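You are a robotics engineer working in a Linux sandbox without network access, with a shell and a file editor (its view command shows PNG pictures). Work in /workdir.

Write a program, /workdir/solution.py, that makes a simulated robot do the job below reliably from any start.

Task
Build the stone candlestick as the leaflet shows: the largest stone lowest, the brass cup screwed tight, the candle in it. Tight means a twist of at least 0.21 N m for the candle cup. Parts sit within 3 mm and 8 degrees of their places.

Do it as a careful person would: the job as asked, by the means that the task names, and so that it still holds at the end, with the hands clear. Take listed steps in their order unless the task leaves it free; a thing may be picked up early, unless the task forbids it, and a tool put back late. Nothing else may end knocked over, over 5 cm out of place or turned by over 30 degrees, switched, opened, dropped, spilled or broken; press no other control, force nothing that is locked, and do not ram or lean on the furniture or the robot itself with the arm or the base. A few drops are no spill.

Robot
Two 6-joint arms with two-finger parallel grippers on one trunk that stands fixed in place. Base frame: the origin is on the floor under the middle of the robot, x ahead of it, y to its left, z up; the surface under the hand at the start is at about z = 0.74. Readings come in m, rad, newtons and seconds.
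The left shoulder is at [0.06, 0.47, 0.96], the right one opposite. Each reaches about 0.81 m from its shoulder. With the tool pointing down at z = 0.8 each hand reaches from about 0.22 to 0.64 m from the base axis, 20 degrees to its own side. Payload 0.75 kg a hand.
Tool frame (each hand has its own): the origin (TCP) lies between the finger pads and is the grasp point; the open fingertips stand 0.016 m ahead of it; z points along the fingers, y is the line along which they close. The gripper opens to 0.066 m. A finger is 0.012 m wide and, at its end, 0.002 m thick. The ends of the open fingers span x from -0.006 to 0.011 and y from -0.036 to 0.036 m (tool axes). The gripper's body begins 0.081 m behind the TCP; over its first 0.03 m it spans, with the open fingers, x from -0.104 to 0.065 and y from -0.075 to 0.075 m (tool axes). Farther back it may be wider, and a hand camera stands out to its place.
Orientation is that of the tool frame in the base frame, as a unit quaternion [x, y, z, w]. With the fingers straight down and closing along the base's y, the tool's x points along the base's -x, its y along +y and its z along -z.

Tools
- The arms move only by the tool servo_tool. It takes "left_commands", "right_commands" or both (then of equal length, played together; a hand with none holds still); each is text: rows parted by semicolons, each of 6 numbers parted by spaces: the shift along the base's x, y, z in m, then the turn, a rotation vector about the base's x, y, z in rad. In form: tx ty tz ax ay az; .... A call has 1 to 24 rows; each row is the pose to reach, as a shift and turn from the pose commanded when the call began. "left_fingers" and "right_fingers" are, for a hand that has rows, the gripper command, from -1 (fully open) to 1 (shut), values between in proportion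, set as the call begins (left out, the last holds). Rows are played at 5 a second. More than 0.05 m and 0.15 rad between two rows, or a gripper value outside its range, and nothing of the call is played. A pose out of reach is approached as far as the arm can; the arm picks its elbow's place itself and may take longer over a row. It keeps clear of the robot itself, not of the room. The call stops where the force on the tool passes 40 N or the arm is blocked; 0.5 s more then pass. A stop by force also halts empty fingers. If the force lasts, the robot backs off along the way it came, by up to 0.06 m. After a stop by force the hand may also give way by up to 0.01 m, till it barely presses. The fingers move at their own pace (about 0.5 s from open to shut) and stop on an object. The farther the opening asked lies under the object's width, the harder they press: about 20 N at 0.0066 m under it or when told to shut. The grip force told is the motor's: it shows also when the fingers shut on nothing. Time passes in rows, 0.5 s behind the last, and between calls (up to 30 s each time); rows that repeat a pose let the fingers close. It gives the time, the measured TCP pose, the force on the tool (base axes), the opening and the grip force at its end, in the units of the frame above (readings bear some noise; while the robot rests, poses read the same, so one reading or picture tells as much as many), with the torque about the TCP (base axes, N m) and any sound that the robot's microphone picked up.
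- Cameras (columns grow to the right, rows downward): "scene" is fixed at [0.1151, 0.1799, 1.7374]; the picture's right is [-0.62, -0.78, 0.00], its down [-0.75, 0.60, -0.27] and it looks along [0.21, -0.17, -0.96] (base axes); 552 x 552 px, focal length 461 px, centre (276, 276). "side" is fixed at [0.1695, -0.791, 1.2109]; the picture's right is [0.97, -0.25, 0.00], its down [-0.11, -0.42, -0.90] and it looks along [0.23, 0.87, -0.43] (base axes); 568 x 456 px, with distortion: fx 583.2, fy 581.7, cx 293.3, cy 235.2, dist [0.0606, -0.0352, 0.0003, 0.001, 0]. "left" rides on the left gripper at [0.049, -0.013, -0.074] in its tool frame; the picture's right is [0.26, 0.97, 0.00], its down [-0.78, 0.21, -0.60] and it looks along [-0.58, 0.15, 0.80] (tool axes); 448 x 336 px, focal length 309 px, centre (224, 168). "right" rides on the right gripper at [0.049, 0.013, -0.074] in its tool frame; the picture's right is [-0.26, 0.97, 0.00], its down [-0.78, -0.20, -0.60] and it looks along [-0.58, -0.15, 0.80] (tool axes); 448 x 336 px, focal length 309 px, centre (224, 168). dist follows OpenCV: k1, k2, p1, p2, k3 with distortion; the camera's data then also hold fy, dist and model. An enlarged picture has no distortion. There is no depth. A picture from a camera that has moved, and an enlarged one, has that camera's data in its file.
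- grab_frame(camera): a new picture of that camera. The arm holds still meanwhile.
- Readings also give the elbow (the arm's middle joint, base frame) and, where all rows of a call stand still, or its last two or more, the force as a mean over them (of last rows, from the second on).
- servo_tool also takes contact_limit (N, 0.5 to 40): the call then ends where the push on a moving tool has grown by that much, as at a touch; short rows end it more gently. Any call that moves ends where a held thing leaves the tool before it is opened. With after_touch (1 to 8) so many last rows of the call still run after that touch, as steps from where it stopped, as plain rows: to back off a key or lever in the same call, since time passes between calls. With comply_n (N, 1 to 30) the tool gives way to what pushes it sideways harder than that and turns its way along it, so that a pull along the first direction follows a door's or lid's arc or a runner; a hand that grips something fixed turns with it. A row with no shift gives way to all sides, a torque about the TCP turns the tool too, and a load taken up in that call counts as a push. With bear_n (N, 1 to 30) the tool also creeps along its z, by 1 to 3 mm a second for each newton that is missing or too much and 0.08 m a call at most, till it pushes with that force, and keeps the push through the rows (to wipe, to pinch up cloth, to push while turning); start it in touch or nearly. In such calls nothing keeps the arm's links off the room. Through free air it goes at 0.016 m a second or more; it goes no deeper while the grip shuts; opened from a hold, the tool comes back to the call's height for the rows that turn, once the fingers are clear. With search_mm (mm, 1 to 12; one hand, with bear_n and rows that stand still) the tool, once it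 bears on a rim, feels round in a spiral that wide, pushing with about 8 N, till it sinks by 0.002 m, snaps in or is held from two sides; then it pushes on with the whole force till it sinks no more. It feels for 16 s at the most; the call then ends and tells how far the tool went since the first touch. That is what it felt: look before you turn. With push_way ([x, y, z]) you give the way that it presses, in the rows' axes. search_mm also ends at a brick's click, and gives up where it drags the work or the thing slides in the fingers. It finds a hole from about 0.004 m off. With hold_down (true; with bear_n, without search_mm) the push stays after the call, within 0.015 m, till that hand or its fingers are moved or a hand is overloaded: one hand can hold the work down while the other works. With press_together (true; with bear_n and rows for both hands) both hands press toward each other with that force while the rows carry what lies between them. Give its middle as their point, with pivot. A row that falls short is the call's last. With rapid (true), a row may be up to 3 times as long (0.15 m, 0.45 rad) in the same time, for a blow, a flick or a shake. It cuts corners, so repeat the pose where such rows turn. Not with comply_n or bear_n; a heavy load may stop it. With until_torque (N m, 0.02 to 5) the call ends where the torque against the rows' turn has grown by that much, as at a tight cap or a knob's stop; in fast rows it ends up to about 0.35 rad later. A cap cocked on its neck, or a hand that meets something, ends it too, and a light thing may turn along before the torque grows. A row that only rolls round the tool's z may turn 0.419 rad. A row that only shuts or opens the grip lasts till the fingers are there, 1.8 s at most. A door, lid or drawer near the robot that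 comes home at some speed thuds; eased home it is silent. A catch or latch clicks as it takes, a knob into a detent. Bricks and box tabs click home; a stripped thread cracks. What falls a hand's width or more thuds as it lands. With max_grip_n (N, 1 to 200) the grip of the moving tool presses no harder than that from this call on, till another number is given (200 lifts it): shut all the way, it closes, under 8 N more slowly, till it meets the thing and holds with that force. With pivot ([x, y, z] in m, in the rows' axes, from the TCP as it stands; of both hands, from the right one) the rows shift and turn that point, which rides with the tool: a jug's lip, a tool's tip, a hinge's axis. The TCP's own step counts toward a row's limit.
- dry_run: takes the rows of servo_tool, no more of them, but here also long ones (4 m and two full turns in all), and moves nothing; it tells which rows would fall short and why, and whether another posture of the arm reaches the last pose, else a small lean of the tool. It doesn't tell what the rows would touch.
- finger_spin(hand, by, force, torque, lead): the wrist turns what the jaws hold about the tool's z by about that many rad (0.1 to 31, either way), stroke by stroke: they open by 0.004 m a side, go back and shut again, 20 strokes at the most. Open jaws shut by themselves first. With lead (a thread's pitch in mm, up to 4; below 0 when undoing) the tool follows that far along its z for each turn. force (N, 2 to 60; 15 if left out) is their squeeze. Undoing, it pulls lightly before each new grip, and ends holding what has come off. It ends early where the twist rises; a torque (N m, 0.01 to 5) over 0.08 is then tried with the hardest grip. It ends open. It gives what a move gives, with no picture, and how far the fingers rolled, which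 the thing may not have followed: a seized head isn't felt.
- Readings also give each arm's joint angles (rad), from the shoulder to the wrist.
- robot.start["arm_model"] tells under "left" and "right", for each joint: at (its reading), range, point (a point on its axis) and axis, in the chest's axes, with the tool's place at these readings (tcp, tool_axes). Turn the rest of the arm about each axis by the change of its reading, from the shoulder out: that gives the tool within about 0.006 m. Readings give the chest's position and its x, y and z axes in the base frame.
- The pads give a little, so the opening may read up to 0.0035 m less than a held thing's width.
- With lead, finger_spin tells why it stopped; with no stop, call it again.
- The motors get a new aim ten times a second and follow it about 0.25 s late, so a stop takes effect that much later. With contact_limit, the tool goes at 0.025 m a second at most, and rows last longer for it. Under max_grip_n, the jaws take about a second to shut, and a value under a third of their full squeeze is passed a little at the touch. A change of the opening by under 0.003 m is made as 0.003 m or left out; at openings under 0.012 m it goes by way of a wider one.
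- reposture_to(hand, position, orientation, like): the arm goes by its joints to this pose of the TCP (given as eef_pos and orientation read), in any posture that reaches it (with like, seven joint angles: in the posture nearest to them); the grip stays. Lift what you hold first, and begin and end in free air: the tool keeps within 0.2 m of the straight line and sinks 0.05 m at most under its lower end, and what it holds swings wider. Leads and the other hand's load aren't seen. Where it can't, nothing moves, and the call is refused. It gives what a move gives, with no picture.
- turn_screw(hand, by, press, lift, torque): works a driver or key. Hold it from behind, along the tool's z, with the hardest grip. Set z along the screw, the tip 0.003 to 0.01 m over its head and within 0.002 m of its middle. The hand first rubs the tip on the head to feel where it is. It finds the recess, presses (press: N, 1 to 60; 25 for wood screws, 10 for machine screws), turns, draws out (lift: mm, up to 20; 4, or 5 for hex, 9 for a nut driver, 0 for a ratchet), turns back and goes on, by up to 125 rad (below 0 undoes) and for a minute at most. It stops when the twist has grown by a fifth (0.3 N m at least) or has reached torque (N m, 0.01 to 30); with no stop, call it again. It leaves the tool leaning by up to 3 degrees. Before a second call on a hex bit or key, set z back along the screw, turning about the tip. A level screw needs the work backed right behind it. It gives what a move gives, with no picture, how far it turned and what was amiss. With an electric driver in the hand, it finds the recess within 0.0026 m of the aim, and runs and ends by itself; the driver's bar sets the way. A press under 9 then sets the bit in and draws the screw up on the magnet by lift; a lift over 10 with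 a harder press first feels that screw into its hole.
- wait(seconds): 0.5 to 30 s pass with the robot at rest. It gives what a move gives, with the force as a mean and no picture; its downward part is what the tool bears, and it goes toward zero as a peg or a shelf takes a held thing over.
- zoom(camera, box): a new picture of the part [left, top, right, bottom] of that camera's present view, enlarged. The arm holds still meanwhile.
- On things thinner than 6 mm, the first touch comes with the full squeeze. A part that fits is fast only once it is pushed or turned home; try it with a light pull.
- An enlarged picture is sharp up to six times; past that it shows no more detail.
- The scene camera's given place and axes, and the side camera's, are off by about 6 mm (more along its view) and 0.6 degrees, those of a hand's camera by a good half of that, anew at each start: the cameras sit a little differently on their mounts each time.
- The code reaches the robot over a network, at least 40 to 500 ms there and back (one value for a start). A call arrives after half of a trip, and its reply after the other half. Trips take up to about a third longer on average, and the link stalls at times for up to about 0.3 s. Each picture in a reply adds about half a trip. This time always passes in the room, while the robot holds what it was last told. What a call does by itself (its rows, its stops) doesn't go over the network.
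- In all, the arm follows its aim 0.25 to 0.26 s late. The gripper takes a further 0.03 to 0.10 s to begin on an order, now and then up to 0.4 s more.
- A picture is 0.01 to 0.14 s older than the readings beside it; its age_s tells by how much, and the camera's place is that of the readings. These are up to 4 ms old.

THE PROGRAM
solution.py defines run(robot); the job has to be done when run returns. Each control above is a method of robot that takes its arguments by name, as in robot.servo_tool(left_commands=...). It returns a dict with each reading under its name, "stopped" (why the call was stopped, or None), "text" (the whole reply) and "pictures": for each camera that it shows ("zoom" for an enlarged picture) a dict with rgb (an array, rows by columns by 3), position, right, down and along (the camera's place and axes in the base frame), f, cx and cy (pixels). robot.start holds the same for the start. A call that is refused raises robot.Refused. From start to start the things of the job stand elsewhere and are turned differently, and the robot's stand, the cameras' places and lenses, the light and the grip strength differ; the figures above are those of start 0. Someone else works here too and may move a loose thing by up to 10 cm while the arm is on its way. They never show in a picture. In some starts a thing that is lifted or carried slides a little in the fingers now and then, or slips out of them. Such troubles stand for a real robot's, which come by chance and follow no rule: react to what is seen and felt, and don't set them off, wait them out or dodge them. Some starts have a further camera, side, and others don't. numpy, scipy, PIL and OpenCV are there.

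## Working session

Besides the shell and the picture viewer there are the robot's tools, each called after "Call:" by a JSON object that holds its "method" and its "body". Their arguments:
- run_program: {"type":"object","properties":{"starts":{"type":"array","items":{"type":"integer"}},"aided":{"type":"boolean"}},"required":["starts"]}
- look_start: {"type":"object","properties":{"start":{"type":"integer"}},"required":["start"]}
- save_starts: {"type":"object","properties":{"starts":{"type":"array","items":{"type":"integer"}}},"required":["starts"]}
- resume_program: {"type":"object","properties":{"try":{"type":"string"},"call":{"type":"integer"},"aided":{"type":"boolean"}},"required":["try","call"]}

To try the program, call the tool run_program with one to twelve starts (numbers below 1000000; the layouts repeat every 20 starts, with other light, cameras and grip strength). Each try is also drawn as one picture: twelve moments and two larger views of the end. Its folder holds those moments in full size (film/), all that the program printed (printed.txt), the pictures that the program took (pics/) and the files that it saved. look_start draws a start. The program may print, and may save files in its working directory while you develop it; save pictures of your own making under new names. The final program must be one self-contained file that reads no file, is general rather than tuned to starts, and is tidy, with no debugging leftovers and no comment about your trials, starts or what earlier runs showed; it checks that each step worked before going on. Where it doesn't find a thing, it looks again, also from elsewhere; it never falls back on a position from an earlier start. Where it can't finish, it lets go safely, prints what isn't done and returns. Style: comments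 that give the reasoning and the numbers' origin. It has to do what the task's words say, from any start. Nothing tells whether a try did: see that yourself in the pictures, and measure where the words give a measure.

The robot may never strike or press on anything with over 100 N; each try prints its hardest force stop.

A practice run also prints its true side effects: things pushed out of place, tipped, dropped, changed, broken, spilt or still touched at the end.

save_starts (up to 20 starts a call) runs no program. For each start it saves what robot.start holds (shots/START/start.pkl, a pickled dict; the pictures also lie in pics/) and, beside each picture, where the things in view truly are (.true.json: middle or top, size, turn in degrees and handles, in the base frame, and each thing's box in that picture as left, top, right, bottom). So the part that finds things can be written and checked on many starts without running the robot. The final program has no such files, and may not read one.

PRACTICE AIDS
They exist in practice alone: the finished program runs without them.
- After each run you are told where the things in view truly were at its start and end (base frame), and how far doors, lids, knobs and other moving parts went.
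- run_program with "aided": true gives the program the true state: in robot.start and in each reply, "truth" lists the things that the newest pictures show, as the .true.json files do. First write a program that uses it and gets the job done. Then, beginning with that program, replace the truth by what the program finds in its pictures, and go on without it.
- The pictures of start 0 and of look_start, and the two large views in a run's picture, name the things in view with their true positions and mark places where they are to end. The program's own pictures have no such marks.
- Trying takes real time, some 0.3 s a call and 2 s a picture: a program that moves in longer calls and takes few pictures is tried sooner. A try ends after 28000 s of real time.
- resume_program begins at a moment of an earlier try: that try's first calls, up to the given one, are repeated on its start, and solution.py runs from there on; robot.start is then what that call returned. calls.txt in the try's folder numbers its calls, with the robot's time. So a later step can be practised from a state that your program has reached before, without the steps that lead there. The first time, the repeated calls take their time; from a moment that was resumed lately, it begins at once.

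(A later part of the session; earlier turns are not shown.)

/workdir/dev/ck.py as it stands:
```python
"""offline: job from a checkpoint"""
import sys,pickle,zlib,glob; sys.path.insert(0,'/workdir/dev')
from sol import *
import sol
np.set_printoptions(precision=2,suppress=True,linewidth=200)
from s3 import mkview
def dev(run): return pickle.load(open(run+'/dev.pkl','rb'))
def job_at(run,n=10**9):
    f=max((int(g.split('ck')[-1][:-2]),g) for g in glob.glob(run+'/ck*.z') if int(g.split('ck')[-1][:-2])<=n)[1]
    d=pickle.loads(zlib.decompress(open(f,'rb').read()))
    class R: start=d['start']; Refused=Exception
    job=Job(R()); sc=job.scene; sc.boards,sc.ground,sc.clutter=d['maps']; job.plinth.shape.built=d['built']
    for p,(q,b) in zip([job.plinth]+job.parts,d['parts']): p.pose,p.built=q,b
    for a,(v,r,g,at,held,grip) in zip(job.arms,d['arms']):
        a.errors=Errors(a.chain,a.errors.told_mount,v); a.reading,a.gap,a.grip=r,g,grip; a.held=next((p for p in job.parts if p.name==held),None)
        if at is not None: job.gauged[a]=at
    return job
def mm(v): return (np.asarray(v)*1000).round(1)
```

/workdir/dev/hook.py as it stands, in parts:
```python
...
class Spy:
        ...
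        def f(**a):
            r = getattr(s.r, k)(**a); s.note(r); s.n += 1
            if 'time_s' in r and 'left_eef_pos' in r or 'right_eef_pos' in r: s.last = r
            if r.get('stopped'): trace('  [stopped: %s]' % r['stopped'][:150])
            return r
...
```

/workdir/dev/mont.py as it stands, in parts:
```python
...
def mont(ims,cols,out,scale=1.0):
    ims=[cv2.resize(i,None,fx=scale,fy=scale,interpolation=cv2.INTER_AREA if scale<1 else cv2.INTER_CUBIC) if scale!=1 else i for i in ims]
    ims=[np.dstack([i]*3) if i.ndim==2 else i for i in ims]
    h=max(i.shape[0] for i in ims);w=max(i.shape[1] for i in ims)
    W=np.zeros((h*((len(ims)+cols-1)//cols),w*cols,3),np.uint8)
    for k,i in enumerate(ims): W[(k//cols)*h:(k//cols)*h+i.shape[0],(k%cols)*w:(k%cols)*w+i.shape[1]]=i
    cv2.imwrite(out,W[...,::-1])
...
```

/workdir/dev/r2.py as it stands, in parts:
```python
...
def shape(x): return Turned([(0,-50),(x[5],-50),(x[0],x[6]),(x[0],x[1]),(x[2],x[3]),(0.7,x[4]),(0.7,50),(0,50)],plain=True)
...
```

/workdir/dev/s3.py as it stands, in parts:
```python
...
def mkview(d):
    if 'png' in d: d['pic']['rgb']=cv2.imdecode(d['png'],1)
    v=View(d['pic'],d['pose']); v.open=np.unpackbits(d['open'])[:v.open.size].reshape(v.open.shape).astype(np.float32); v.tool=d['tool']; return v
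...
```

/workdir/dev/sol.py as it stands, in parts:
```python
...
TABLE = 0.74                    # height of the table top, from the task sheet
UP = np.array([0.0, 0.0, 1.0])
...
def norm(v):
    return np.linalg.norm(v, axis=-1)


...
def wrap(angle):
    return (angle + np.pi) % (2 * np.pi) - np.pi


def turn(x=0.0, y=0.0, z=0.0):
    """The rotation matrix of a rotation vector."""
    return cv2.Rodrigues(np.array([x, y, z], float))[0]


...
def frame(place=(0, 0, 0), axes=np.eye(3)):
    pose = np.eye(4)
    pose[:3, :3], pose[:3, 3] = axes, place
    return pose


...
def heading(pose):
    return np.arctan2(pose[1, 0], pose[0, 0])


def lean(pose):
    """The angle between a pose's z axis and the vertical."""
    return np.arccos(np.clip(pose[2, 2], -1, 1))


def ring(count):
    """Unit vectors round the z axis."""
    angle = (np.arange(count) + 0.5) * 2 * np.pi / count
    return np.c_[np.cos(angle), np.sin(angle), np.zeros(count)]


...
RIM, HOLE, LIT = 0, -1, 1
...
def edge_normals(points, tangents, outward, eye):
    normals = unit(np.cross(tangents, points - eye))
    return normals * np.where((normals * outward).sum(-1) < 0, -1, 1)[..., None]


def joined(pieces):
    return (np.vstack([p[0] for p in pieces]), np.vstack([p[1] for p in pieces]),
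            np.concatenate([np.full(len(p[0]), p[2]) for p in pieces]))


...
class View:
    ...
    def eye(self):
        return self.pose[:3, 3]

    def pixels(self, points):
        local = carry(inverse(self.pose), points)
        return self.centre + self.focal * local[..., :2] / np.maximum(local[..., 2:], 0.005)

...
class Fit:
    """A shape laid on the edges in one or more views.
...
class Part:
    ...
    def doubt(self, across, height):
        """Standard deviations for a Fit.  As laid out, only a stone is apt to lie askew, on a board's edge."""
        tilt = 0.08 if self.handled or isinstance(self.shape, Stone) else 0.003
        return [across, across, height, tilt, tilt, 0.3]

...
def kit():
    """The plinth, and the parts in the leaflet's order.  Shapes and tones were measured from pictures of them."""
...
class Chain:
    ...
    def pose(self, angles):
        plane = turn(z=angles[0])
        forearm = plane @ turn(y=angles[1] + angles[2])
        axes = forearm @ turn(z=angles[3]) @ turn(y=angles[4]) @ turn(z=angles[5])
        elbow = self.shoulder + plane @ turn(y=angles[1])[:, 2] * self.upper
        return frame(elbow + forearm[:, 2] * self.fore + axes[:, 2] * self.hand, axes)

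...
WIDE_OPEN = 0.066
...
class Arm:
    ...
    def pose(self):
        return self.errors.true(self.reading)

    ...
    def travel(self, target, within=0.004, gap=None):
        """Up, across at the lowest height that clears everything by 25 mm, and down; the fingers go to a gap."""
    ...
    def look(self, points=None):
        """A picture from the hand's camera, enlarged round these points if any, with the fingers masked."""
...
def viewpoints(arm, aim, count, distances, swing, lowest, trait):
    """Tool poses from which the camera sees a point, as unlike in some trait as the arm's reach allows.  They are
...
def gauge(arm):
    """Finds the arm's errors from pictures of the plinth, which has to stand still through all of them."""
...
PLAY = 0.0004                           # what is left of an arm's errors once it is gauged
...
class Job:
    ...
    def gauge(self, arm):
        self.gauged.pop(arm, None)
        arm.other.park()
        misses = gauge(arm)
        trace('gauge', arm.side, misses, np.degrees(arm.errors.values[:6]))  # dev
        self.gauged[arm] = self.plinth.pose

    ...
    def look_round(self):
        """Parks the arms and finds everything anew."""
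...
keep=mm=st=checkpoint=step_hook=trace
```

```bash
cd /workdir; cat > dev/k3.py <<'E'
from ck import *
K={p.name:p for p in kit()[1]}
for run in sorted(glob.glob('runs/026_*')):
    D=dev(run)
    ex=[i for i,d in enumerate(D) if d['tag']=='exam' and d['part']=='tan stone']
    for i in ex[::2]:
        vs=[mkview(D[i]),mkview(D[i+1])]; p=K['tan stone']; pose=D[i]['fit']
        if pose[2,2]<0: pose=pose@frame(axes=turn(x=np.pi))
        out=[]
        for a in (0,np.pi):
            for b in (0,np.pi):
                o=[]
                for cap in (0.01,0.003):
                    fits=[Fit(p.shape,pose@frame(axes=turn(z=a)@turn(x=b)@turn(*t)),vs,p.doubt(.006,.004),cap,PLAY) for t in np.vstack([np.zeros(3),.25*ring(4)])]
                    o.append(round(float(max(f.match for f in fits)),2))
                out.append(o)
        nr=[j for j in range(i+2,min(i+6,len(D))) if D[j]['tag']=='near' and D[j]['part']=='tan stone'][:1]
        o2=[]
        for j in nr:
            v=mkview(D[j])
            for a in (0,np.pi):
                for b in (0,np.pi):
                    o2.append(round(float(max(Fit(p.shape,D[j]['fit']@frame(axes=turn(z=a)@turn(x=b)),[v],[.003]*2+[.002,.05,.05,.2],cap,PLAY/4).match for cap in (.0015,.004))),2))
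        print(run,i,D[i]['n'],mm(pose[:3,3]),out,'near',o2)
E
python3 dev/k3.py
```

```text
runs/026_start20 76 341 [329.6 325.1 758. ] [[0.29, 0.24], [0.24, 0.22], [0.23, 0.24], [0.36, 0.24]] near [0.83, 0.73, 0.69, 0.65]
runs/026_start20 78 347 [309.2 346.7 756.3] [[0.92, 0.93], [0.67, 0.66], [0.61, 0.62], [0.75, 0.75]] near [0.83, 0.73, 0.69, 0.65]
runs/026_start23 70 291 [331.3  44.1 742.7] [[0.64, 0.64], [0.61, 0.59], [0.59, 0.65], [0.58, 0.58]] near [0.61, 0.61, 0.61, 0.65]
runs/026_start26 81 319 [290.7 215.6 756.7] [[0.89, 0.89], [0.68, 0.67], [0.6, 0.62], [0.67, 0.68]] near [0.9, 0.62, 0.64, 0.7]
runs/026_start27 71 277 [394.  346.2 756.9] [[0.94, 0.95], [0.69, 0.68], [0.67, 0.66], [0.8, 0.79]] near [0.96, 0.61, 0.59, 0.72]
runs/026_start28 72 274 [307.5 339.8 755.8] [[0.79, 0.78], [0.6, 0.66], [0.64, 0.61], [0.7, 0.7]] near [0.9, 0.6, 0.6, 0.77]
runs/026_start29 82 346 [435.6 191.3 752.2] [[0.89, 0.89], [0.6, 0.69], [0.62, 0.63], [0.73, 0.75]] near [0.78, 0.67, 0.63, 0.74]
runs/026_start32 65 258 [427.2 407.5 747.9] [[0.72, 0.72], [0.6, 0.62], [0.62, 0.59], [0.64, 0.65]] near [0.8, 0.63, 0.6, 0.74]
runs/026_start33 68 263 [358.8 118.5 752.1] [[0.81, 0.81], [0.68, 0.67], [0.63, 0.62], [0.75, 0.76]] near []
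runs/026_start33 73 290 [362.3 120.2 749.3] [[0.69, 0.71], [0.64, 0.6], [0.58, 0.56], [0.7, 0.69]] near [0.94, 0.64, 0.65, 0.69]
runs/026_start35 92 360 [275.4 166.2 756.2] [[0.91, 0.91], [0.57, 0.61], [0.54, 0.59], [0.76, 0.76]] near [0.96, 0.66, 0.6, 0.69]
runs/026_start36 67 281 [349.9  80.8 746.3] [[0.56, 0.59], [0.53, 0.56], [0.54, 0.53], [0.5, 0.55]] near [0.54, 0.65, 0.64, 0.55]
runs/026_start39 92 386 [475.5  32.  746.2] [[0.58, 0.64], [0.63, 0.65], [0.59, 0.79], [0.61, 0.64]] near [0.62, 0.75, 0.81, 0.63]
runs/026_start39 115 466 [ 500.8 -164.9  748.8] [[0.61, 0.67], [0.6, 0.6], [0.58, 0.6], [0.58, 0.58]] near [0.72, 0.59, 0.59, 0.6]
runs/026_start39 141 571 [ 527.1 -345.   746.4] [[0.63, 0.64], [0.59, 0.6], [0.57, 0.59], [0.64, 0.64]] near [0.76, 0.59, 0.59, 0.63]
```

```bash
cd /workdir; cat > dev/k4.py <<'E'
"""offline: examine variants from perturbed guesses"""
from ck import *
import time
K={p.name:p for p in kit()[1]}; rng=np.random.default_rng(1)
def ways_of(mirror):
    ways=[np.eye(3)]+[turn(*t) for t in .25*ring(4)]
    return [turn(z=a)@turn(x=b)@w for w in ways for a in (0,np.pi) for b in (0,np.pi)[:1+mirror]]
def old(p,g,vs): return max((Fit(p.shape,g@frame(axes=w),vs,p.doubt(.006,.004),.01,PLAY) for w in ways_of(0)),key=lambda f:f.match)
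def two(p,g,vs):
    f=old(p,g,vs)
    c=[Fit(p.shape,frame([*f.pose[:2,3],z],g[:3,:3]@w),vs,p.doubt(.003,.002),.003,PLAY) for w in ways_of(0) for z in (TABLE+p.half[2],TABLE+p.half[2]+.008)]
    return max([f]+c,key=lambda f:f.match)
def holefirst(p,g,vs):
    class Mouth:
        def outline(s,eye):
            P,N,Kd=p.shape.outline(eye); k=Kd==HOLE; return P[k],N[k],Kd[k]
    m=Fit(Mouth(),g,vs,[.006,.006,.004,.001,.001,.001],.01,PLAY)
    c=[Fit(p.shape,q@frame(axes=w),vs,p.doubt(.006,.004),cap,PLAY) for w in ways_of(0) for q,cap in ((g,.01),(m.pose,.003))]
    return max(c,key=lambda f:f.match)
for run in sorted(glob.glob('runs/026_*')):
    D=dev(run)
    ex=[i for i,d in enumerate(D) if d['tag']=='exam' and d['part']=='tan stone']
    for i in ex[::2]:
        d=D[i]; vs=[mkview(D[i]),mkview(D[i+1])]; p=K['tan stone']; pose=d['fit']
        if pose[2,2]<0: pose=pose@frame(axes=turn(x=np.pi))
        t=np.array(d['truth']['centre'])-d['tplinth']['centre']+d['plinth'][:3,3]; t[2]=d['truth']['centre'][2]
        s=''
        for rep in range(2):
            g=frame([*(t[:2]+rng.normal(0,.003,2)),TABLE+p.rest],turn(z=heading(pose)+rng.normal(0,.1)))
            for m in (old,two,holefirst):
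                f=m(p,g,vs); s+=' | %.2f z%+.1f h%4.0f l%2.0f'%(f.match,(f.pose[2,3]-t[2])*1000,np.degrees(wrap(heading(f.pose)-heading(pose))),np.degrees(lean(f.pose)))
            s+='\n'+' '*22
        print(run[-7:],'%3d z%.0f t%2.0f'%(i,t[2]*1000,d['truth'].get('tilt') or 0),s.rstrip(),flush=True)
E
time python3 dev/k4.py
```

```text
start20  76 z757 t 0  | 0.92 z-0.6 h -59 l 0 | 0.92 z-0.6 h -59 l 0 | 0.92 z-0.6 h -59 l 0
                       | 0.92 z-0.6 h -59 l 0 | 0.92 z-0.6 h -59 l 0 | 0.92 z-0.6 h -59 l 0
start20  78 z757 t 0  | 0.92 z-0.7 h   0 l 0 | 0.93 z-0.6 h   0 l 0 | 0.92 z-0.7 h   0 l 0
                       | 0.92 z-0.7 h   0 l 0 | 0.92 z-0.7 h   0 l 0 | 0.92 z-0.7 h   1 l 0
start23  70 z749 t 0  | 0.63 z-6.1 h  -0 l 2 | 0.63 z-6.1 h  -0 l 2 | 0.65 z-2.0 h-178 l 4
                       | 0.63 z-6.2 h  -0 l 2 | 0.63 z-6.2 h  -0 l 2 | 0.65 z-2.4 h-178 l 4
start26  81 z757 t 0  | 0.89 z-0.4 h   0 l 0 | 0.89 z-0.4 h   0 l 0 | 0.89 z-0.4 h   0 l 0
                       | 0.89 z-0.4 h   0 l 0 | 0.89 z-0.4 h   0 l 0 | 0.89 z-0.4 h   0 l 0
start27  71 z757 t 0  | 0.94 z-0.2 h   0 l 0 | 0.94 z-0.2 h   0 l 0 | 0.94 z-0.2 h   0 l 0
                       | 0.94 z-0.2 h   0 l 0 | 0.94 z-0.2 h   0 l 0 | 0.94 z-0.2 h   0 l 0
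start28  72 z757 t 0  | 0.79 z-1.3 h   0 l 1 | 0.79 z-1.3 h   0 l 1 | 0.79 z-1.3 h   0 l 1
                       | 0.79 z-1.2 h  -0 l 1 | 0.79 z-1.2 h  -0 l 1 | 0.79 z-1.2 h  -0 l 1
start29  82 z752 t12  | 0.89 z+0.2 h   0 l13 | 0.89 z+0.1 h  -0 l13 | 0.89 z+0.2 h  -0 l13
                       | 0.89 z+0.2 h  -0 l13 | 0.89 z+0.3 h  -0 l12 | 0.89 z+0.2 h  -0 l13
start32  65 z749 t 0  | 0.72 z-1.0 h   0 l 3 | 0.72 z-1.0 h   0 l 3 | 0.72 z-1.1 h   0 l 3
                       | 0.72 z-1.0 h   0 l 3 | 0.72 z-1.0 h   0 l 3 | 0.72 z-1.0 h   0 l 3
start33  68 z753 t16  | 0.81 z-0.8 h   0 l16 | 0.81 z-0.8 h   0 l16 | 0.81 z-0.8 h   0 l16
                       | 0.81 z-0.8 h  -0 l16 | 0.81 z-0.8 h  -0 l16 | 0.81 z-0.8 h  -0 l16
start33  73 z753 t16  | 0.68 z-3.7 h  -0 l19 | 0.71 z-0.9 h  -4 l15 | 0.71 z+1.9 h   4 l13
                       | 0.67 z-3.6 h  -0 l20 | 0.72 z-0.8 h  -3 l15 | 0.76 z+1.6 h  -1 l13
start35  92 z757 t 0  | 0.91 z-0.8 h   0 l 0 | 0.91 z-0.8 h   0 l 0 | 0.91 z-0.8 h   0 l 0
                       | 0.91 z-0.8 h   0 l 0 | 0.91 z-0.7 h   0 l 0 | 0.91 z-0.8 h   0 l 0
start36  67 z749 t 0  | 0.56 z-2.3 h  -1 l 8 | 0.64 z-1.2 h  -0 l10 | 0.57 z-1.7 h  -5 l 4
                       | 0.56 z-2.7 h   1 l 7 | 0.65 z-1.2 h  -0 l11 | 0.58 z-2.8 h   2 l 2
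start39  92 z749 t 0  | 0.58 z-3.2 h   7 l 5 | 0.68 z+0.0 h-178 l 2 | 0.78 z-0.7 h-175 l 2
                       | 0.59 z-2.0 h  13 l 4 | 0.69 z+0.1 h-178 l 1 | 0.78 z-0.7 h-175 l 2
start39 115 z749 t 0  | 0.62 z-0.8 h 171 l 4 | 0.67 z-1.6 h  -6 l 2 | 0.66 z-1.7 h  -6 l 2
                       | 0.59 z-2.6 h  -6 l 4 | 0.67 z-1.6 h  -6 l 2 | 0.66 z-1.7 h  -6 l 2
start39 141 z749 t 0  | 0.63 z-0.8 h  -1 l 0 | 0.63 z-0.8 h  -1 l 0 | 0.64 z-1.2 h  -1 l 1
                       | 0.63 z-0.8 h  -1 l 0 | 0.64 z-1.1 h  -0 l 1 | 0.64 z-1.1 h  -0 l 1
real	0m39.560s
user	0m39.465s
sys	0m0.240s
```

```bash
cd /workdir; cat > dev/k5.py <<'E'
from ck import *
from learn import big, mont
ims=[]
for r,i in (('23',70),('36',67),('39',115),('39',141)):
    D=dev('runs/026_start'+r)
    for j in (i,i+1):
        d=D[j]; v=mkview(d); p=kit()[1][3]
        c=v.pixels(d['fit'][:3,3]).astype(int); im=v.rgb[max(c[1]-55,0):c[1]+55,max(c[0]-55,0):c[0]+55]
        ims.append(cv2.resize(np.ascontiguousarray(im),(440,440),interpolation=cv2.INTER_CUBIC))
mont(ims,4,'/tmp/a.png')
E
python3 dev/k5.py
```

```text
(no output)
```

View /tmp/a.png

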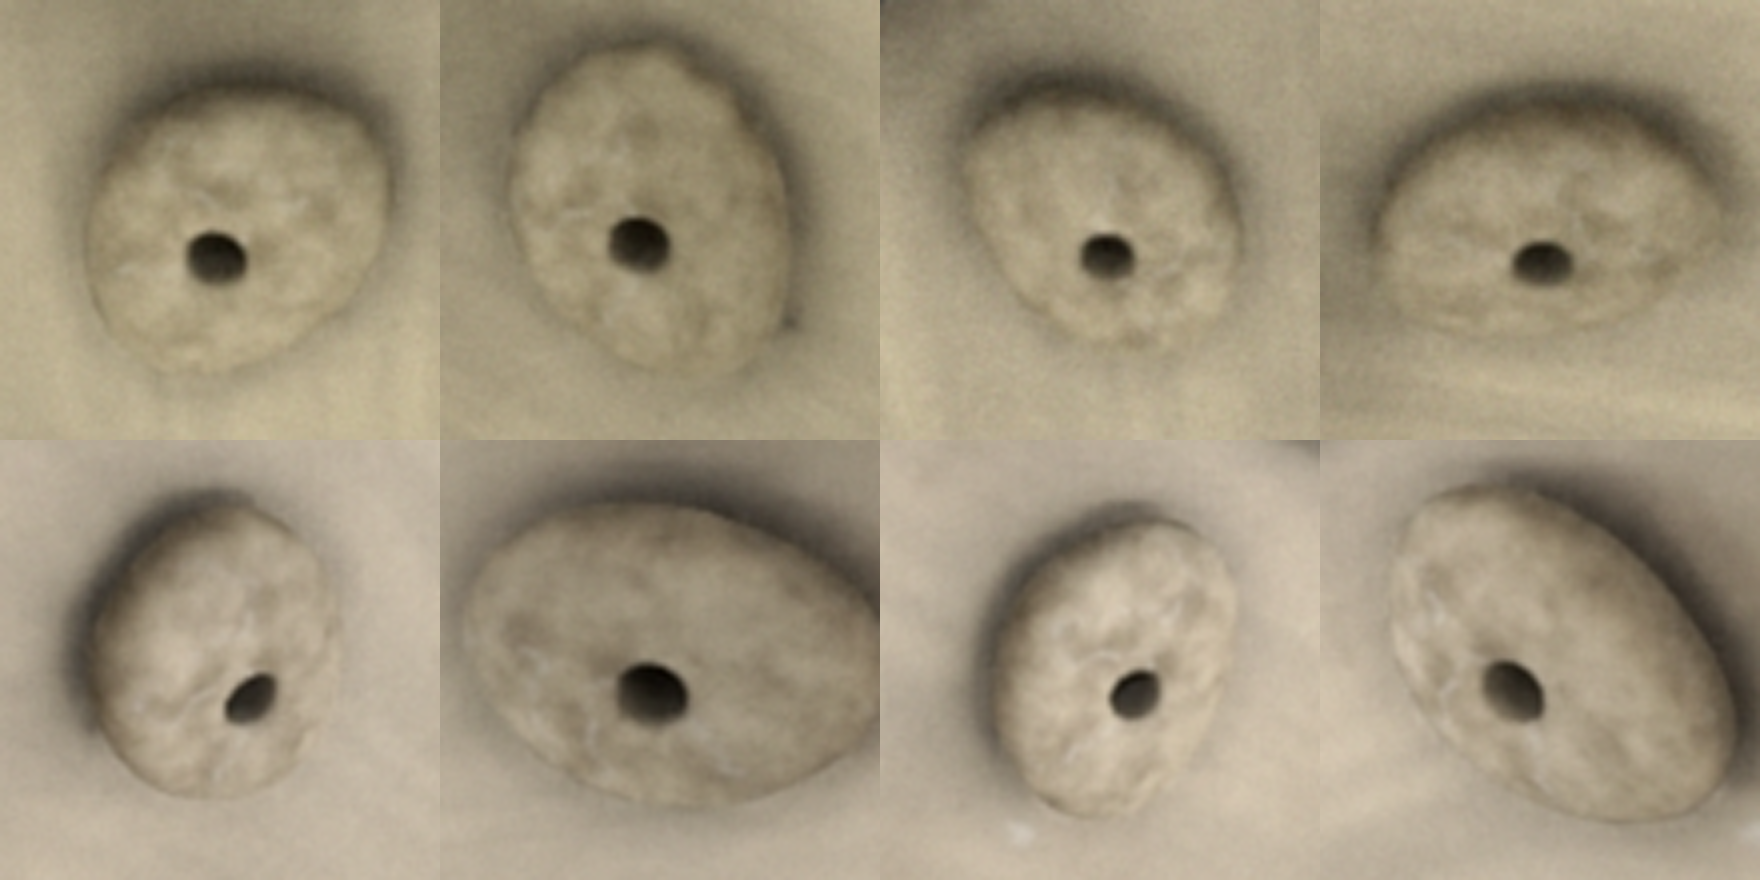

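```bash
cd /workdir; for s in 23 36 33; do echo == $s; awk '/== tan/,/== black/' runs/026_start$s/trace.txt | grep -E "examine|near|in hand|sight|TROUBLE|waist|take" | cut -c1-150 | head -22; done
```

```text
== 23
291   examine tan stone [0.6 0.66] [2.3 -1.3 -6.6] mm [0.8 1.7 -12.8] deg at [331.3 44.1 742.7] lean 2.0
291  take tan stone right cost 2.34 slant 9.0
296   near 0.58 [-1.4 -1.6 3.4] mm [0.5 -0.5 -0.8] deg pad [7.9 1.1 22.2]
301   near 0.7 [-0.8 -0.7 2.1] mm [0.3 -0.7 -3.4] deg pad [0. 1.5 -2.8]
301   waist in tool [4.4 1.1 13.1]
305   in hand 0.8 [0.7 0.3 -1.9] mm [2.3 1.2 -1.8] deg gap 41.2
312   in hand 0.88 [-0.1 0. 0.1] mm [0. 0. -0.4] deg gap 41.2
321   in hand 0.94 [-0. -0. 0.1] mm [0.2 -0. 0.3] deg gap 41.2
321   sight [0.97 0.92] error [1. -0.1 0.6] [-0.6 -0.9 -0.5] mm [-0.3 0.1 -0.1] deg foot [1.1 -0.7 14.9] lean 0.6
326   in hand 0.95 [-0. -0. 0.] mm [-0.1 0. -0.1] deg gap 41.2
328   in hand 0.93 [0.1 0. -0.3] mm [-0.1 0.2 0.1] deg gap 41.2
330   in hand 0.77 [0.1 -0. -0.1] mm [-0.6 -0. 0.4] deg gap 41.2
== 36
281   examine tan stone [0.58 0.57] [-1.2 2.5 -3.1] mm [-5.9 3.7 16.8] deg at [349.9 80.8 746.3] lean 7.0
281  take tan stone right cost 3.16 slant 17.0
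284   near 0.51 [-1.4 -1.2 1.1] mm [0.3 -1. -3.7] deg pad [9.7 2.1 29.2]
289   near 0.49 [0.6 0.1 0.8] mm [-0.5 -1. 0.1] deg pad [-1. 1.5 -0.5]
289   waist in tool [2.6 1.5 11.4]
293   in hand 0.65 [-1.6 3.2 -1.1] mm [-4. -9.1 14.9] deg gap 52.3
301   in hand 0.69 [0.8 -0.1 -0.9] mm [1.9 1.7 6.7] deg gap 52.3
310   in hand 0.72 [0.3 0.2 -0.6] mm [-1.4 -0.3 -4.3] deg gap 52.3
310   sight [0.61 0.6 ] error [1. 0.4 0.9] [-1.2 -0.1 -0.7] mm [3.4 1.6 0.8] deg foot [0.9 -1.6 15.9] lean 2.6
315   in hand 0.69 [-2.1 0.1 0.7] mm [0.9 -0.2 2.1] deg gap 51.1
323   in hand 0.68 [-0.2 0. 0.2] mm [-0.5 -0.5 -0.2] deg gap 51.1
326   in hand 0.71 [0.1 0. -0.2] mm [0.2 0.2 0.9] deg gap 51.1
328   in hand 0.69 [-0.4 -0.1 0.6] mm [0.6 -0.2 1.6] deg gap 51.1
330   in hand 0.56 [-0.4 -0.4 1. ] mm [-1. -5.6 -1.4] deg gap 51.1
== 33
263   examine tan stone [0.7 0.92] [-1. -1.2 2.8] mm [15.7 -0. 6.2] deg at [358.8 118.5 752.1] lean 16.0
271 TROUBLE the right hand did not get where it was sent 
290   examine tan stone [0.71 0.65] [3.4 3. -0.1] mm [18.8 1.5 -8.1] deg at [362.3 120.2 749.3] lean 19.0
290  take tan stone right cost 2.26 slant 9.0
293   near 0.91 [-1.8 -2.4 3. ] mm [-2.2 1.5 -5.6] deg pad [12.6 -3.6 20.5]
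297   near 0.86 [-0.3 -0.2 0.8] mm [-0.3 0.9 -1.6] deg pad [-2.7 2.5 -1.6]
302   near 0.79 [0.3 0.8 -0.4] mm [0.9 0.8 -2.2] deg pad [1.6 1.3 -1.1]
302   waist in tool [7.3 -0.1 13.8]
306   in hand 0.92 [0.8 0.5 -1.7] mm [-0.1 1.2 -4.4] deg gap 41.0
312   in hand 0.93 [-0.1 0. 0.1] mm [-0.4 0.1 0.3] deg gap 41.0
321   in hand 0.95 [-0. -0. -0.] mm [0. 0. 0.1] deg gap 41.0
321   sight [0.93 0.98] error [1.1 0.2 -0.2] [-0.8 -0.7 0.3] mm [0.2 -0.1 0.1] deg foot [2.6 -0.6 14.5] lean 0.2
326   in hand 0.94 [-0. -0. 0.] mm [0.1 0. -0.1] deg gap 41.0
331   in hand 0.93 [0. 0. -0.] mm [-0.1 -0. 0.1] deg gap 41.0
335   in hand 0.95 [-0. -0. 0.1] mm [0. -0. -0.1] deg gap 41.0
337   in hand 0.96 [0. 0. -0.1] mm [-0.1 0.1 0.1] deg gap 41.0
339   in hand 0.74 [0.1 0. 0. ] mm [0.6 -0.5 -0.7] deg gap 41.0
```

```bash
cd /workdir; cat dev/build.py; cat dev/x10.py | head -20; cat > dev/x11.py <<'E'
def main(job):
    job.look_round()
    part=job.parts[3]
    arm=min(job.arms,key=lambda a: norm(a.chain.shoulder-part.pose[:3,3]))
    job.gauge(arm)
    for part in (job.parts[3],job.parts[1]):
        a=min(job.arms,key=lambda a: norm(a.chain.shoulder-part.pose[:3,3]))
        if a is not arm: continue
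        for rep in range(3 if part is job.parts[3] else 1):
            for pose in viewpoints(arm, part.pose[:3, 3], 2, (0.17, 0.22), 0.7, part.pose[2, 3] + 0.06, lambda pose: pose[:3, :3] @ arm.errors.mount[:3, 2]):
                arm.travel(pose, 0.02, WIDE_OPEN)
                keep('wide',arm.look(),part=part.name,fit=part.pose)
                keep('zoom',arm.look(part.pose[:3,3]+ring(8)*(part.half[0]+0.004)),part=part.name,fit=part.pose)
E
python3 dev/build.py hook x11
```

```text
import glob,sys,os,base64
src=''.join(open(f).read() for f in sorted(glob.glob('/workdir/src/*.py')))
open('/workdir/dev/sol.py','w').write(src+'\ndef trace(*a, **k): pass\nkeep=mm=st=checkpoint=step_hook=trace\n')
if len(sys.argv)>1:
    if sys.argv[1]=='final': src=''.join(l for l in src.splitlines(True) if not l.rstrip().endswith('# dev'))
    extra='' if sys.argv[1]=='final' else ''.join('\n\n'+(open(f'/workdir/dev/{a}.py').read() if not a.endswith('.z') else 'RESUME = %r\n'%base64.b64encode(open(a,'rb').read())) for a in sys.argv[1:])
    open('/workdir/solution.py','w').write(src+extra)
print(len(src.splitlines()),'lines')
def main(job):
    a = job.right; job.left.park(); p = np.array([.38, -.04, .96])
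    trace('mount', a.errors.told_mount[:3].ravel() * 1000)
    for w in (WOUND, 0):
        t = frame(p, turn(z=a.bearing(p) + w) @ DOWN); a.travel(shifted(t, UP * .04), .008)
        for k in range(3):
            a.land(shifted(t, UP * .03), PAD, .0007, 6); r0 = a.reading; a.look(); r1 = a.reading
            a.servo(np.zeros((1, 6))); r2 = a.reading; a.look(); r3 = a.reading
            trace('landed: look', st(r0, r1), '| still', st(r0, r2), '| look', st(r2, r3))
            a.settle(p[2]); r4 = a.reading; a.look(); r5 = a.reading; a.servo(np.zeros((1, 6))); r6 = a.reading
            trace('sunk', st(r2, r4), '| look', st(r4, r5), '| still', st(r4, r6))
1922 lines
```

Call:
{"method": "run_program", "body": {"starts": [23,36,39,32,33,43,56,59], "aided": true}}

```text
start 23: the program ran to its end; ended at 117 s after 72 calls; force stops 0; side effects: none; picture: runs/028_start23/film.png
truly, at the start (base frame, m): slate plinth middle [0.476, -0.011, 0.816], turned 1.0 degrees; drilled stone middle [0.477, 0.128, 0.76], turned 108.0 degrees; drilled stone middle [0.363, 0.384, 0.757], turned 95.0 degrees; drilled stone middle [0.534, 0.228, 0.758], turned 14.0 degrees; drilled stone middle [0.333, 0.039, 0.749], turned 50.0 degrees; drilled stone middle [0.455, 0.259, 0.757], turned -16.0 degrees; wooden collar middle [0.38, -0.222, 0.761], turned 88.0 degrees; drip dish middle [0.465, -0.231, 0.76], turned 88.0 degrees; candle middle [0.466, -0.316, 0.798], turned 88.0 degrees; candle cup middle [0.37, -0.273, 0.765], turned -114.0 degrees; stone board middle [0.443, 0.249, 0.744], turned -88.0 degrees; fittings board middle [0.423, -0.269, 0.752], turned -92.0 degrees; leaflet middle [0.753, -0.07, 0.873], turned -92.0 degrees
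truly, at the end (base frame, m): slate plinth middle [0.476, -0.011, 0.816], turned 1.0 degrees; drilled stone middle [0.477, 0.128, 0.76], turned 108.0 degrees; drilled stone middle [0.363, 0.384, 0.757], turned 95.0 degrees; drilled stone middle [0.534, 0.228, 0.758], turned 14.0 degrees; drilled stone middle [0.333, 0.039, 0.749], turned 50.0 degrees; drilled stone middle [0.455, 0.259, 0.757], turned -16.0 degrees; wooden collar middle [0.38, -0.222, 0.761], turned 88.0 degrees; drip dish middle [0.465, -0.231, 0.76], turned 88.0 degrees; candle middle [0.466, -0.316, 0.798], turned 88.0 degrees; candle cup middle [0.37, -0.273, 0.765], turned -114.0 degrees; stone board middle [0.443, 0.249, 0.744], turned -88.0 degrees; towel middle [0.652, 0.541, 0.761], its own corners [[0.757, 0.564, 0.758], [0.757, 0.48, 0.749], [0.608, 0.569, 0.742], [0.56, 0.674, 0.743]], 26% lying open
done 72 135

start 36: the program ran to its end; ended at 90 s after 66 calls; force stops 0; side effects: none; picture: runs/028_start36/film.png
truly, at the start (base frame, m): slate plinth middle [0.526, 0.001, 0.816], turned 43.0 degrees; drilled stone middle [0.44, 0.168, 0.76], turned -25.0 degrees; drilled stone middle [0.389, 0.377, 0.759], turned 45.0 degrees; drilled stone middle [0.301, 0.144, 0.758], turned -95.0 degrees; drilled stone middle [0.344, 0.058, 0.749], turned -61.0 degrees; drilled stone middle [0.416, 0.266, 0.757], turned 8.0 degrees; wooden collar middle [0.361, -0.229, 0.761], turned 98.0 degrees; drip dish middle [0.446, -0.222, 0.76], turned 98.0 degrees; candle middle [0.463, -0.305, 0.798], turned 98.0 degrees; candle cup middle [0.374, -0.319, 0.765], turned 98.0 degrees; fittings board middle [0.412, -0.267, 0.752], turned -82.0 degrees; stone board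 middle [0.366, 0.272, 0.744], turned -96.0 degrees; leaflet middle [0.737, -0.047, 0.873], turned -89.0 degrees
truly, at the end (base frame, m): slate plinth middle [0.526, 0.001, 0.816], turned 43.0 degrees; drilled stone middle [0.44, 0.168, 0.76], turned -25.0 degrees; drilled stone middle [0.389, 0.377, 0.759], turned 45.0 degrees; drilled stone middle [0.301, 0.144, 0.758], turned -95.0 degrees; drilled stone middle [0.344, 0.058, 0.749], turned -61.0 degrees; drilled stone middle [0.416, 0.266, 0.757], turned 8.0 degrees; wooden collar middle [0.361, -0.229, 0.761], turned 98.0 degrees; drip dish middle [0.446, -0.222, 0.76], turned 98.0 degrees; candle middle [0.463, -0.305, 0.798], turned 98.0 degrees; candle cup middle [0.374, -0.319, 0.765], turned 98.0 degrees; stone board middle [0.366, 0.272, 0.744], turned -96.0 degrees; towel middle [0.652, 0.541, 0.761], its own corners [[0.757, 0.564, 0.758], [0.757, 0.48, 0.749], [0.608, 0.569, 0.742], [0.56, 0.674, 0.743]], 26% lying open
done 66 125

start 39: the program ran to its end; ended at 100 s after 70 calls; force stops 0; side effects: none; picture: runs/028_start39/film.png
truly, at the start (base frame, m): slate plinth middle [0.506, -0.116, 0.816], turned 57.0 degrees; drilled stone middle [0.327, -0.103, 0.752], turned -45.0 degrees; drilled stone middle [0.353, 0.308, 0.759], turned -23.0 degrees; drilled stone middle [0.347, 0.002, 0.75], turned -175.0 degrees; drilled stone middle [0.484, 0.033, 0.749], turned -19.0 degrees; drilled stone middle [0.414, 0.226, 0.757], turned 81.0 degrees; wooden collar middle [0.352, -0.271, 0.761], turned 94.0 degrees; drip dish middle [0.437, -0.27, 0.76], turned 94.0 degrees; candle middle [0.448, -0.354, 0.798], turned 94.0 degrees; candle cup middle [0.378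, -0.323, 0.765], turned -50.0 degrees; fittings board middle [0.4, -0.313, 0.752], turned -86.0 degrees; stone board middle [0.41, 0.215, 0.744], turned -90.0 degrees; leaflet middle [0.741, -0.06, 0.873], turned -81.0 degrees; yellow t-shirt middle [0.701, -0.584, 0.775], its own corners (two of the hem, then the upper outer ends) [[0.706, -0.504, 0.742], [0.724, -0.581, 0.742], [0.601, -0.602, 0.741], [0.773, -0.524, 0.743]], the middle of its top edge [0.648, -0.677, 0.742], 18% lying open
truly, at the end (base frame, m): slate plinth middle [0.506, -0.116, 0.816], turned 57.0 degrees; drilled stone middle [0.327, -0.103, 0.752], turned -45.0 degrees; drilled stone middle [0.353, 0.308, 0.759], turned -23.0 degrees; drilled stone middle [0.347, 0.002, 0.75], turned -175.0 degrees; drilled stone middle [0.484, 0.033, 0.749], turned -19.0 degrees; drilled stone middle [0.414, 0.226, 0.757], turned 81.0 degrees; wooden collar middle [0.352, -0.271, 0.761], turned 94.0 degrees; drip dish middle [0.437, -0.27, 0.76], turned 94.0 degrees; candle middle [0.448, -0.354, 0.798], turned 94.0 degrees; candle cup middle [0.378, -0.323, 0.765], turned -50.0 degrees; stone board middle [0.41, 0.215, 0.744], turned -90.0 degrees; towel middle [0.652, 0.491, 0.761], its own corners [[0.757, 0.514, 0.758], [0.757, 0.43, 0.749], [0.608, 0.519, 0.742], [0.56, 0.624, 0.743]], 26% lying open
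done 70 123

start 32: the program ran to its end; ended at 100 s after 67 calls; force stops 0; side effects: none; picture: runs/028_start32/film.png
truly, at the start (base frame, m): slate plinth middle [0.447, -0.111, 0.816], turned -99.0 degrees; drilled stone middle [0.522, 0.084, 0.757], turned -79.0 degrees; drilled stone middle [0.427, 0.281, 0.759], turned -1.0 degrees; drilled stone middle [0.298, 0.305, 0.758], turned -28.0 degrees; drilled stone middle [0.412, 0.402, 0.749], turned -39.0 degrees; drilled stone middle [0.353, 0.196, 0.757], turned -91.0 degrees; wooden collar middle [0.375, -0.269, 0.761], turned 83.0 degrees; drip dish middle [0.459, -0.283, 0.76], turned 83.0 degrees; candle middle [0.454, -0.368, 0.798], turned 83.0 degrees; candle cup middle [0.377, -0.346, 0.765], turned -147.0 degrees; stone board middle [0.385, 0.191, 0.744], turned -84.0 degrees; fittings board middle [0.415, -0.318, 0.752], turned -97.0 degrees; leaflet middle [0.719, -0.017, 0.873], turned -78.0 degrees
truly, at the end (base frame, m): slate plinth middle [0.447, -0.111, 0.816], turned -99.0 degrees; drilled stone middle [0.522, 0.084, 0.757], turned -79.0 degrees; drilled stone middle [0.427, 0.281, 0.759], turned -1.0 degrees; drilled stone middle [0.298, 0.305, 0.758], turned -28.0 degrees; drilled stone middle [0.412, 0.402, 0.749], turned -39.0 degrees; drilled stone middle [0.353, 0.196, 0.757], turned -91.0 degrees; wooden collar middle [0.375, -0.269, 0.761], turned 83.0 degrees; drip dish middle [0.459, -0.283, 0.76], turned 83.0 degrees; candle middle [0.454, -0.368, 0.798], turned 83.0 degrees; candle cup middle [0.377, -0.346, 0.765], turned -147.0 degrees; stone board middle [0.385, 0.191, 0.744], turned -84.0 degrees; towel middle [0.652, 0.491, 0.761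], its own corners [[0.757, 0.514, 0.758], [0.757, 0.43, 0.749], [0.608, 0.519, 0.742], [0.56, 0.624, 0.743]], 26% lying open; fittings board middle [0.415, -0.318, 0.752], turned -97.0 degrees
done 67 131

start 33: the program ran to its end; ended at 97 s after 67 calls; force stops 0; side effects: none; picture: runs/028_start33/film.png
truly, at the start (base frame, m): slate plinth middle [0.513, -0.047, 0.816], turned 48.0 degrees; drilled stone middle [0.558, 0.249, 0.759], turned -3.0 degrees; drilled stone middle [0.449, 0.366, 0.759], turned -112.0 degrees; drilled stone middle [0.344, 0.258, 0.758], turned -160.0 degrees; drilled stone middle [0.362, 0.116, 0.753], turned -135.0 degrees; drilled stone middle [0.47, 0.274, 0.757], turned -77.0 degrees; wooden collar middle [0.401, -0.226, 0.761], turned 100.0 degrees; drip dish middle [0.486, -0.216, 0.76], turned 100.0 degrees; candle middle [0.506, -0.298, 0.798], turned 100.0 degrees; candle cup middle [0.417, -0.315, 0.765], turned 100.0 degrees; fittings board middle [0.454, -0.262, 0.752], turned -80.0 degrees; stone board middle [0.439, 0.258, 0.744], turned -92.0 degrees
truly, at the end (base frame, m): slate plinth middle [0.513, -0.047, 0.816], turned 48.0 degrees; drilled stone middle [0.558, 0.249, 0.759], turned -3.0 degrees; drilled stone middle [0.449, 0.366, 0.759], turned -112.0 degrees; drilled stone middle [0.344, 0.258, 0.758], turned -160.0 degrees; drilled stone middle [0.362, 0.116, 0.753], turned -135.0 degrees; drilled stone middle [0.47, 0.274, 0.757], turned -77.0 degrees; wooden collar middle [0.401, -0.226, 0.761], turned 100.0 degrees; drip dish middle [0.486, -0.216, 0.76], turned 100.0 degrees; candle middle [0.506, -0.298, 0.798], turned 100.0 degrees; candle cup middle [0.417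, -0.315, 0.765], turned 100.0 degrees; stone board middle [0.439, 0.258, 0.744], turned -92.0 degrees; towel middle [0.702, 0.541, 0.761], its own corners [[0.807, 0.564, 0.758], [0.807, 0.48, 0.749], [0.658, 0.569, 0.742], [0.61, 0.674, 0.743]], 26% lying open
done 67 132

start 43: the program ran to its end; ended at 128 s after 69 calls; force stops 0; side effects: none; picture: runs/028_start43/film.png
truly, at the start (base frame, m): slate plinth middle [0.476, -0.011, 0.816], turned 1.0 degrees; drilled stone middle [0.477, 0.128, 0.76], turned 108.0 degrees; drilled stone middle [0.363, 0.384, 0.757], turned 95.0 degrees; drilled stone middle [0.534, 0.228, 0.758], turned 14.0 degrees; drilled stone middle [0.333, 0.039, 0.749], turned 50.0 degrees; drilled stone middle [0.455, 0.259, 0.757], turned -16.0 degrees; wooden collar middle [0.38, -0.222, 0.761], turned 88.0 degrees; drip dish middle [0.465, -0.231, 0.76], turned 88.0 degrees; candle middle [0.466, -0.316, 0.798], turned 88.0 degrees; candle cup middle [0.37, -0.273, 0.765], turned -114.0 degrees; fittings board middle [0.423, -0.269, 0.752], turned -92.0 degrees; stone board middle [0.443, 0.249, 0.744], turned -88.0 degrees
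truly, at the end (base frame, m): slate plinth middle [0.476, -0.011, 0.816], turned 1.0 degrees; drilled stone middle [0.477, 0.128, 0.76], turned 108.0 degrees; drilled stone middle [0.363, 0.384, 0.757], turned 95.0 degrees; drilled stone middle [0.534, 0.228, 0.758], turned 14.0 degrees; drilled stone middle [0.333, 0.039, 0.749], turned 50.0 degrees; drilled stone middle [0.455, 0.259, 0.757], turned -16.0 degrees; wooden collar middle [0.38, -0.222, 0.761], turned 88.0 degrees; drip dish middle [0.465, -0.231, 0.76], turned 88.0 degrees; candle middle [0.466, -0.316, 0.798], turned 88.0 degrees; candle cup middle [0.37, -0.273, 0.765], turned -114.0 degrees; stone board middle [0.443, 0.249, 0.744], turned -88.0 degrees; towel middle [0.652, 0.541, 0.761], its own corners [[0.757, 0.564, 0.758], [0.757, 0.48, 0.749], [0.608, 0.569, 0.742], [0.56, 0.674, 0.743]], 26% lying open
done 69 155

start 56: the program ran to its end; ended at 124 s after 67 calls; force stops 0; side effects: none; picture: runs/028_start56/film.png
truly, at the start (base frame, m): slate plinth middle [0.526, 0.001, 0.816], turned 43.0 degrees; drilled stone middle [0.44, 0.168, 0.76], turned -25.0 degrees; drilled stone middle [0.389, 0.377, 0.759], turned 45.0 degrees; drilled stone middle [0.301, 0.144, 0.758], turned -95.0 degrees; drilled stone middle [0.344, 0.058, 0.749], turned -61.0 degrees; drilled stone middle [0.416, 0.266, 0.757], turned 8.0 degrees; wooden collar middle [0.361, -0.229, 0.761], turned 98.0 degrees; drip dish middle [0.446, -0.222, 0.76], turned 98.0 degrees; candle middle [0.463, -0.305, 0.798], turned 98.0 degrees; candle cup middle [0.374, -0.319, 0.765], turned 98.0 degrees; fittings board middle [0.412, -0.267, 0.752], turned -82.0 degrees; stone board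 middle [0.366, 0.272, 0.744], turned -96.0 degrees
truly, at the end (base frame, m): slate plinth middle [0.526, 0.001, 0.816], turned 43.0 degrees; drilled stone middle [0.44, 0.168, 0.76], turned -25.0 degrees; drilled stone middle [0.389, 0.377, 0.759], turned 45.0 degrees; drilled stone middle [0.301, 0.144, 0.758], turned -95.0 degrees; drilled stone middle [0.344, 0.058, 0.749], turned -61.0 degrees; drilled stone middle [0.416, 0.266, 0.757], turned 8.0 degrees; wooden collar middle [0.361, -0.229, 0.761], turned 98.0 degrees; drip dish middle [0.446, -0.222, 0.76], turned 98.0 degrees; candle middle [0.463, -0.305, 0.798], turned 98.0 degrees; candle cup middle [0.374, -0.319, 0.765], turned 98.0 degrees; stone board middle [0.366, 0.272, 0.744], turned -96.0 degrees; towel middle [0.652, 0.541, 0.761], its own corners [[0.757, 0.564, 0.758], [0.757, 0.48, 0.749], [0.608, 0.569, 0.742], [0.56, 0.674, 0.743]], 26% lying open
done 67 139

start 59: the program ran to its end; ended at 95 s after 70 calls; force stops 0; side effects: none; picture: runs/028_start59/film.png
truly, at the start (base frame, m): slate plinth middle [0.506, -0.116, 0.816], turned 57.0 degrees; drilled stone middle [0.327, -0.103, 0.752], turned -45.0 degrees; drilled stone middle [0.353, 0.308, 0.759], turned -23.0 degrees; drilled stone middle [0.347, 0.002, 0.75], turned -175.0 degrees; drilled stone middle [0.484, 0.033, 0.749], turned -19.0 degrees; drilled stone middle [0.414, 0.226, 0.757], turned 81.0 degrees; wooden collar middle [0.352, -0.271, 0.761], turned 94.0 degrees; drip dish middle [0.437, -0.27, 0.76], turned 94.0 degrees; candle middle [0.448, -0.354, 0.798], turned 94.0 degrees; candle cup middle [0.378, -0.323, 0.765], turned -50.0 degrees; fittings board middle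 [0.4, -0.313, 0.752], turned -86.0 degrees; stone board middle [0.41, 0.215, 0.744], turned -90.0 degrees; leaflet middle [0.741, -0.06, 0.873], turned -81.0 degrees
truly, at the end (base frame, m): slate plinth middle [0.506, -0.116, 0.816], turned 57.0 degrees; drilled stone middle [0.327, -0.103, 0.752], turned -45.0 degrees; drilled stone middle [0.353, 0.308, 0.759], turned -23.0 degrees; drilled stone middle [0.347, 0.002, 0.75], turned -175.0 degrees; drilled stone middle [0.484, 0.033, 0.749], turned -19.0 degrees; drilled stone middle [0.414, 0.226, 0.757], turned 81.0 degrees; wooden collar middle [0.352, -0.271, 0.761], turned 94.0 degrees; drip dish middle [0.437, -0.27, 0.76], turned 94.0 degrees; candle middle [0.448, -0.354, 0.798], turned 94.0 degrees; candle cup middle [0.378, -0.323, 0.765], turned -50.0 degrees; stone board middle [0.41, 0.215, 0.744], turned -90.0 degrees; towel middle [0.652, 0.491, 0.761], its own corners [[0.757, 0.514, 0.758], [0.757, 0.43, 0.749], [0.608, 0.519, 0.742], [0.56, 0.624, 0.743]], 26% lying open
done 70 120
```

```bash
cd /workdir; cat > dev/k6.py <<'E'
"""offline: examine variants on run 028"""
from ck import *
import time
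K={p.name:p for p in kit()[1]}
class Mouth:
    def __init__(s,sh): s.sh=sh
    def outline(s,eye):
        out=ring(16); rim=out*s.sh.mouth+UP*(s.sh.half[2]-.0004)
        return joined([(rim,edge_normals(rim,np.cross(UP,out),-out,eye),HOLE)])
def old(p,g,vs):
    ways=[turn(z=a)@w for w in [np.eye(3)]+[turn(*t) for t in .25*ring(4)] for a in (0,np.pi)]
    return max((Fit(p.shape,g@frame(axes=w),vs,p.doubt(.006,.004),.01,PLAY) for w in ways),key=lambda f:f.match)
def hole(p,g,vs,cap=.002,N=12):
    m=Fit(Mouth(p.shape),g,vs,[.006,.006,.004,.001,.001,.001],.012,PLAY).pose@frame(UP*p.half[2])
    tl=[np.eye(3)]
    c=[Fit(p.shape,m@frame(axes=turn(z=a)@w)@frame(-UP*p.half[2]),vs,p.doubt(.001,.001),cap,PLAY/2) for a in np.arange(N)*2*np.pi/N for w in tl]
    c.sort(key=lambda f:-f.match)
    return c[0]
for run in sorted(glob.glob('runs/028_*')):
    D=dev(run)
    for i in range(len(D)):
        if D[i]['tag']=='wide' and D[i]['part']=='tan stone' and i+3<len(D) and sum(d['tag']=='wide' for d in D[:i])%2==0:
            d=D[i]; p=K[d['part']]; g=d['fit']; t=d['truth']; s=''
            for vs in ([mkview(D[i]),mkview(D[i+2])],[mkview(D[i+1]),mkview(D[i+3])]):
                for m in (old,hole):
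                    f=m(p,g,vs); tr=[v for k,v in t.items() if 'turn' in k][0]
                    s+=' | %.2f z%+.1f h%4.0f l%2.0f'%(f.match,(f.pose[2,3]-t['centre'][2])*1000,np.degrees(wrap(heading(f.pose)-np.radians(tr))),np.degrees(lean(f.pose)))
            print(run[-7:],'t%2.0f g%4.0f'%(t.get('tilt') or 0,np.degrees(wrap(heading(g)-np.radians(tr)))),'zoom %.1f'%(D[i+1]['pic']['f']/d['pic']['f']),s,flush=True)
E
time python3 dev/k6.py
```

```text
Traceback (most recent call last):
  File "/workdir/dev/k6.py", line 26, in <module>
    f=m(p,g,vs); tr=[v for k,v in t.items() if 'turn' in k][0]
                    ~~~~~~~~~~~~~~~~~~~~~~~~~~~~~~~~~~~~~~~^^^
IndexError: list index out of range

real	0m0.974s
user	0m1.073s
sys	0m0.056s
```

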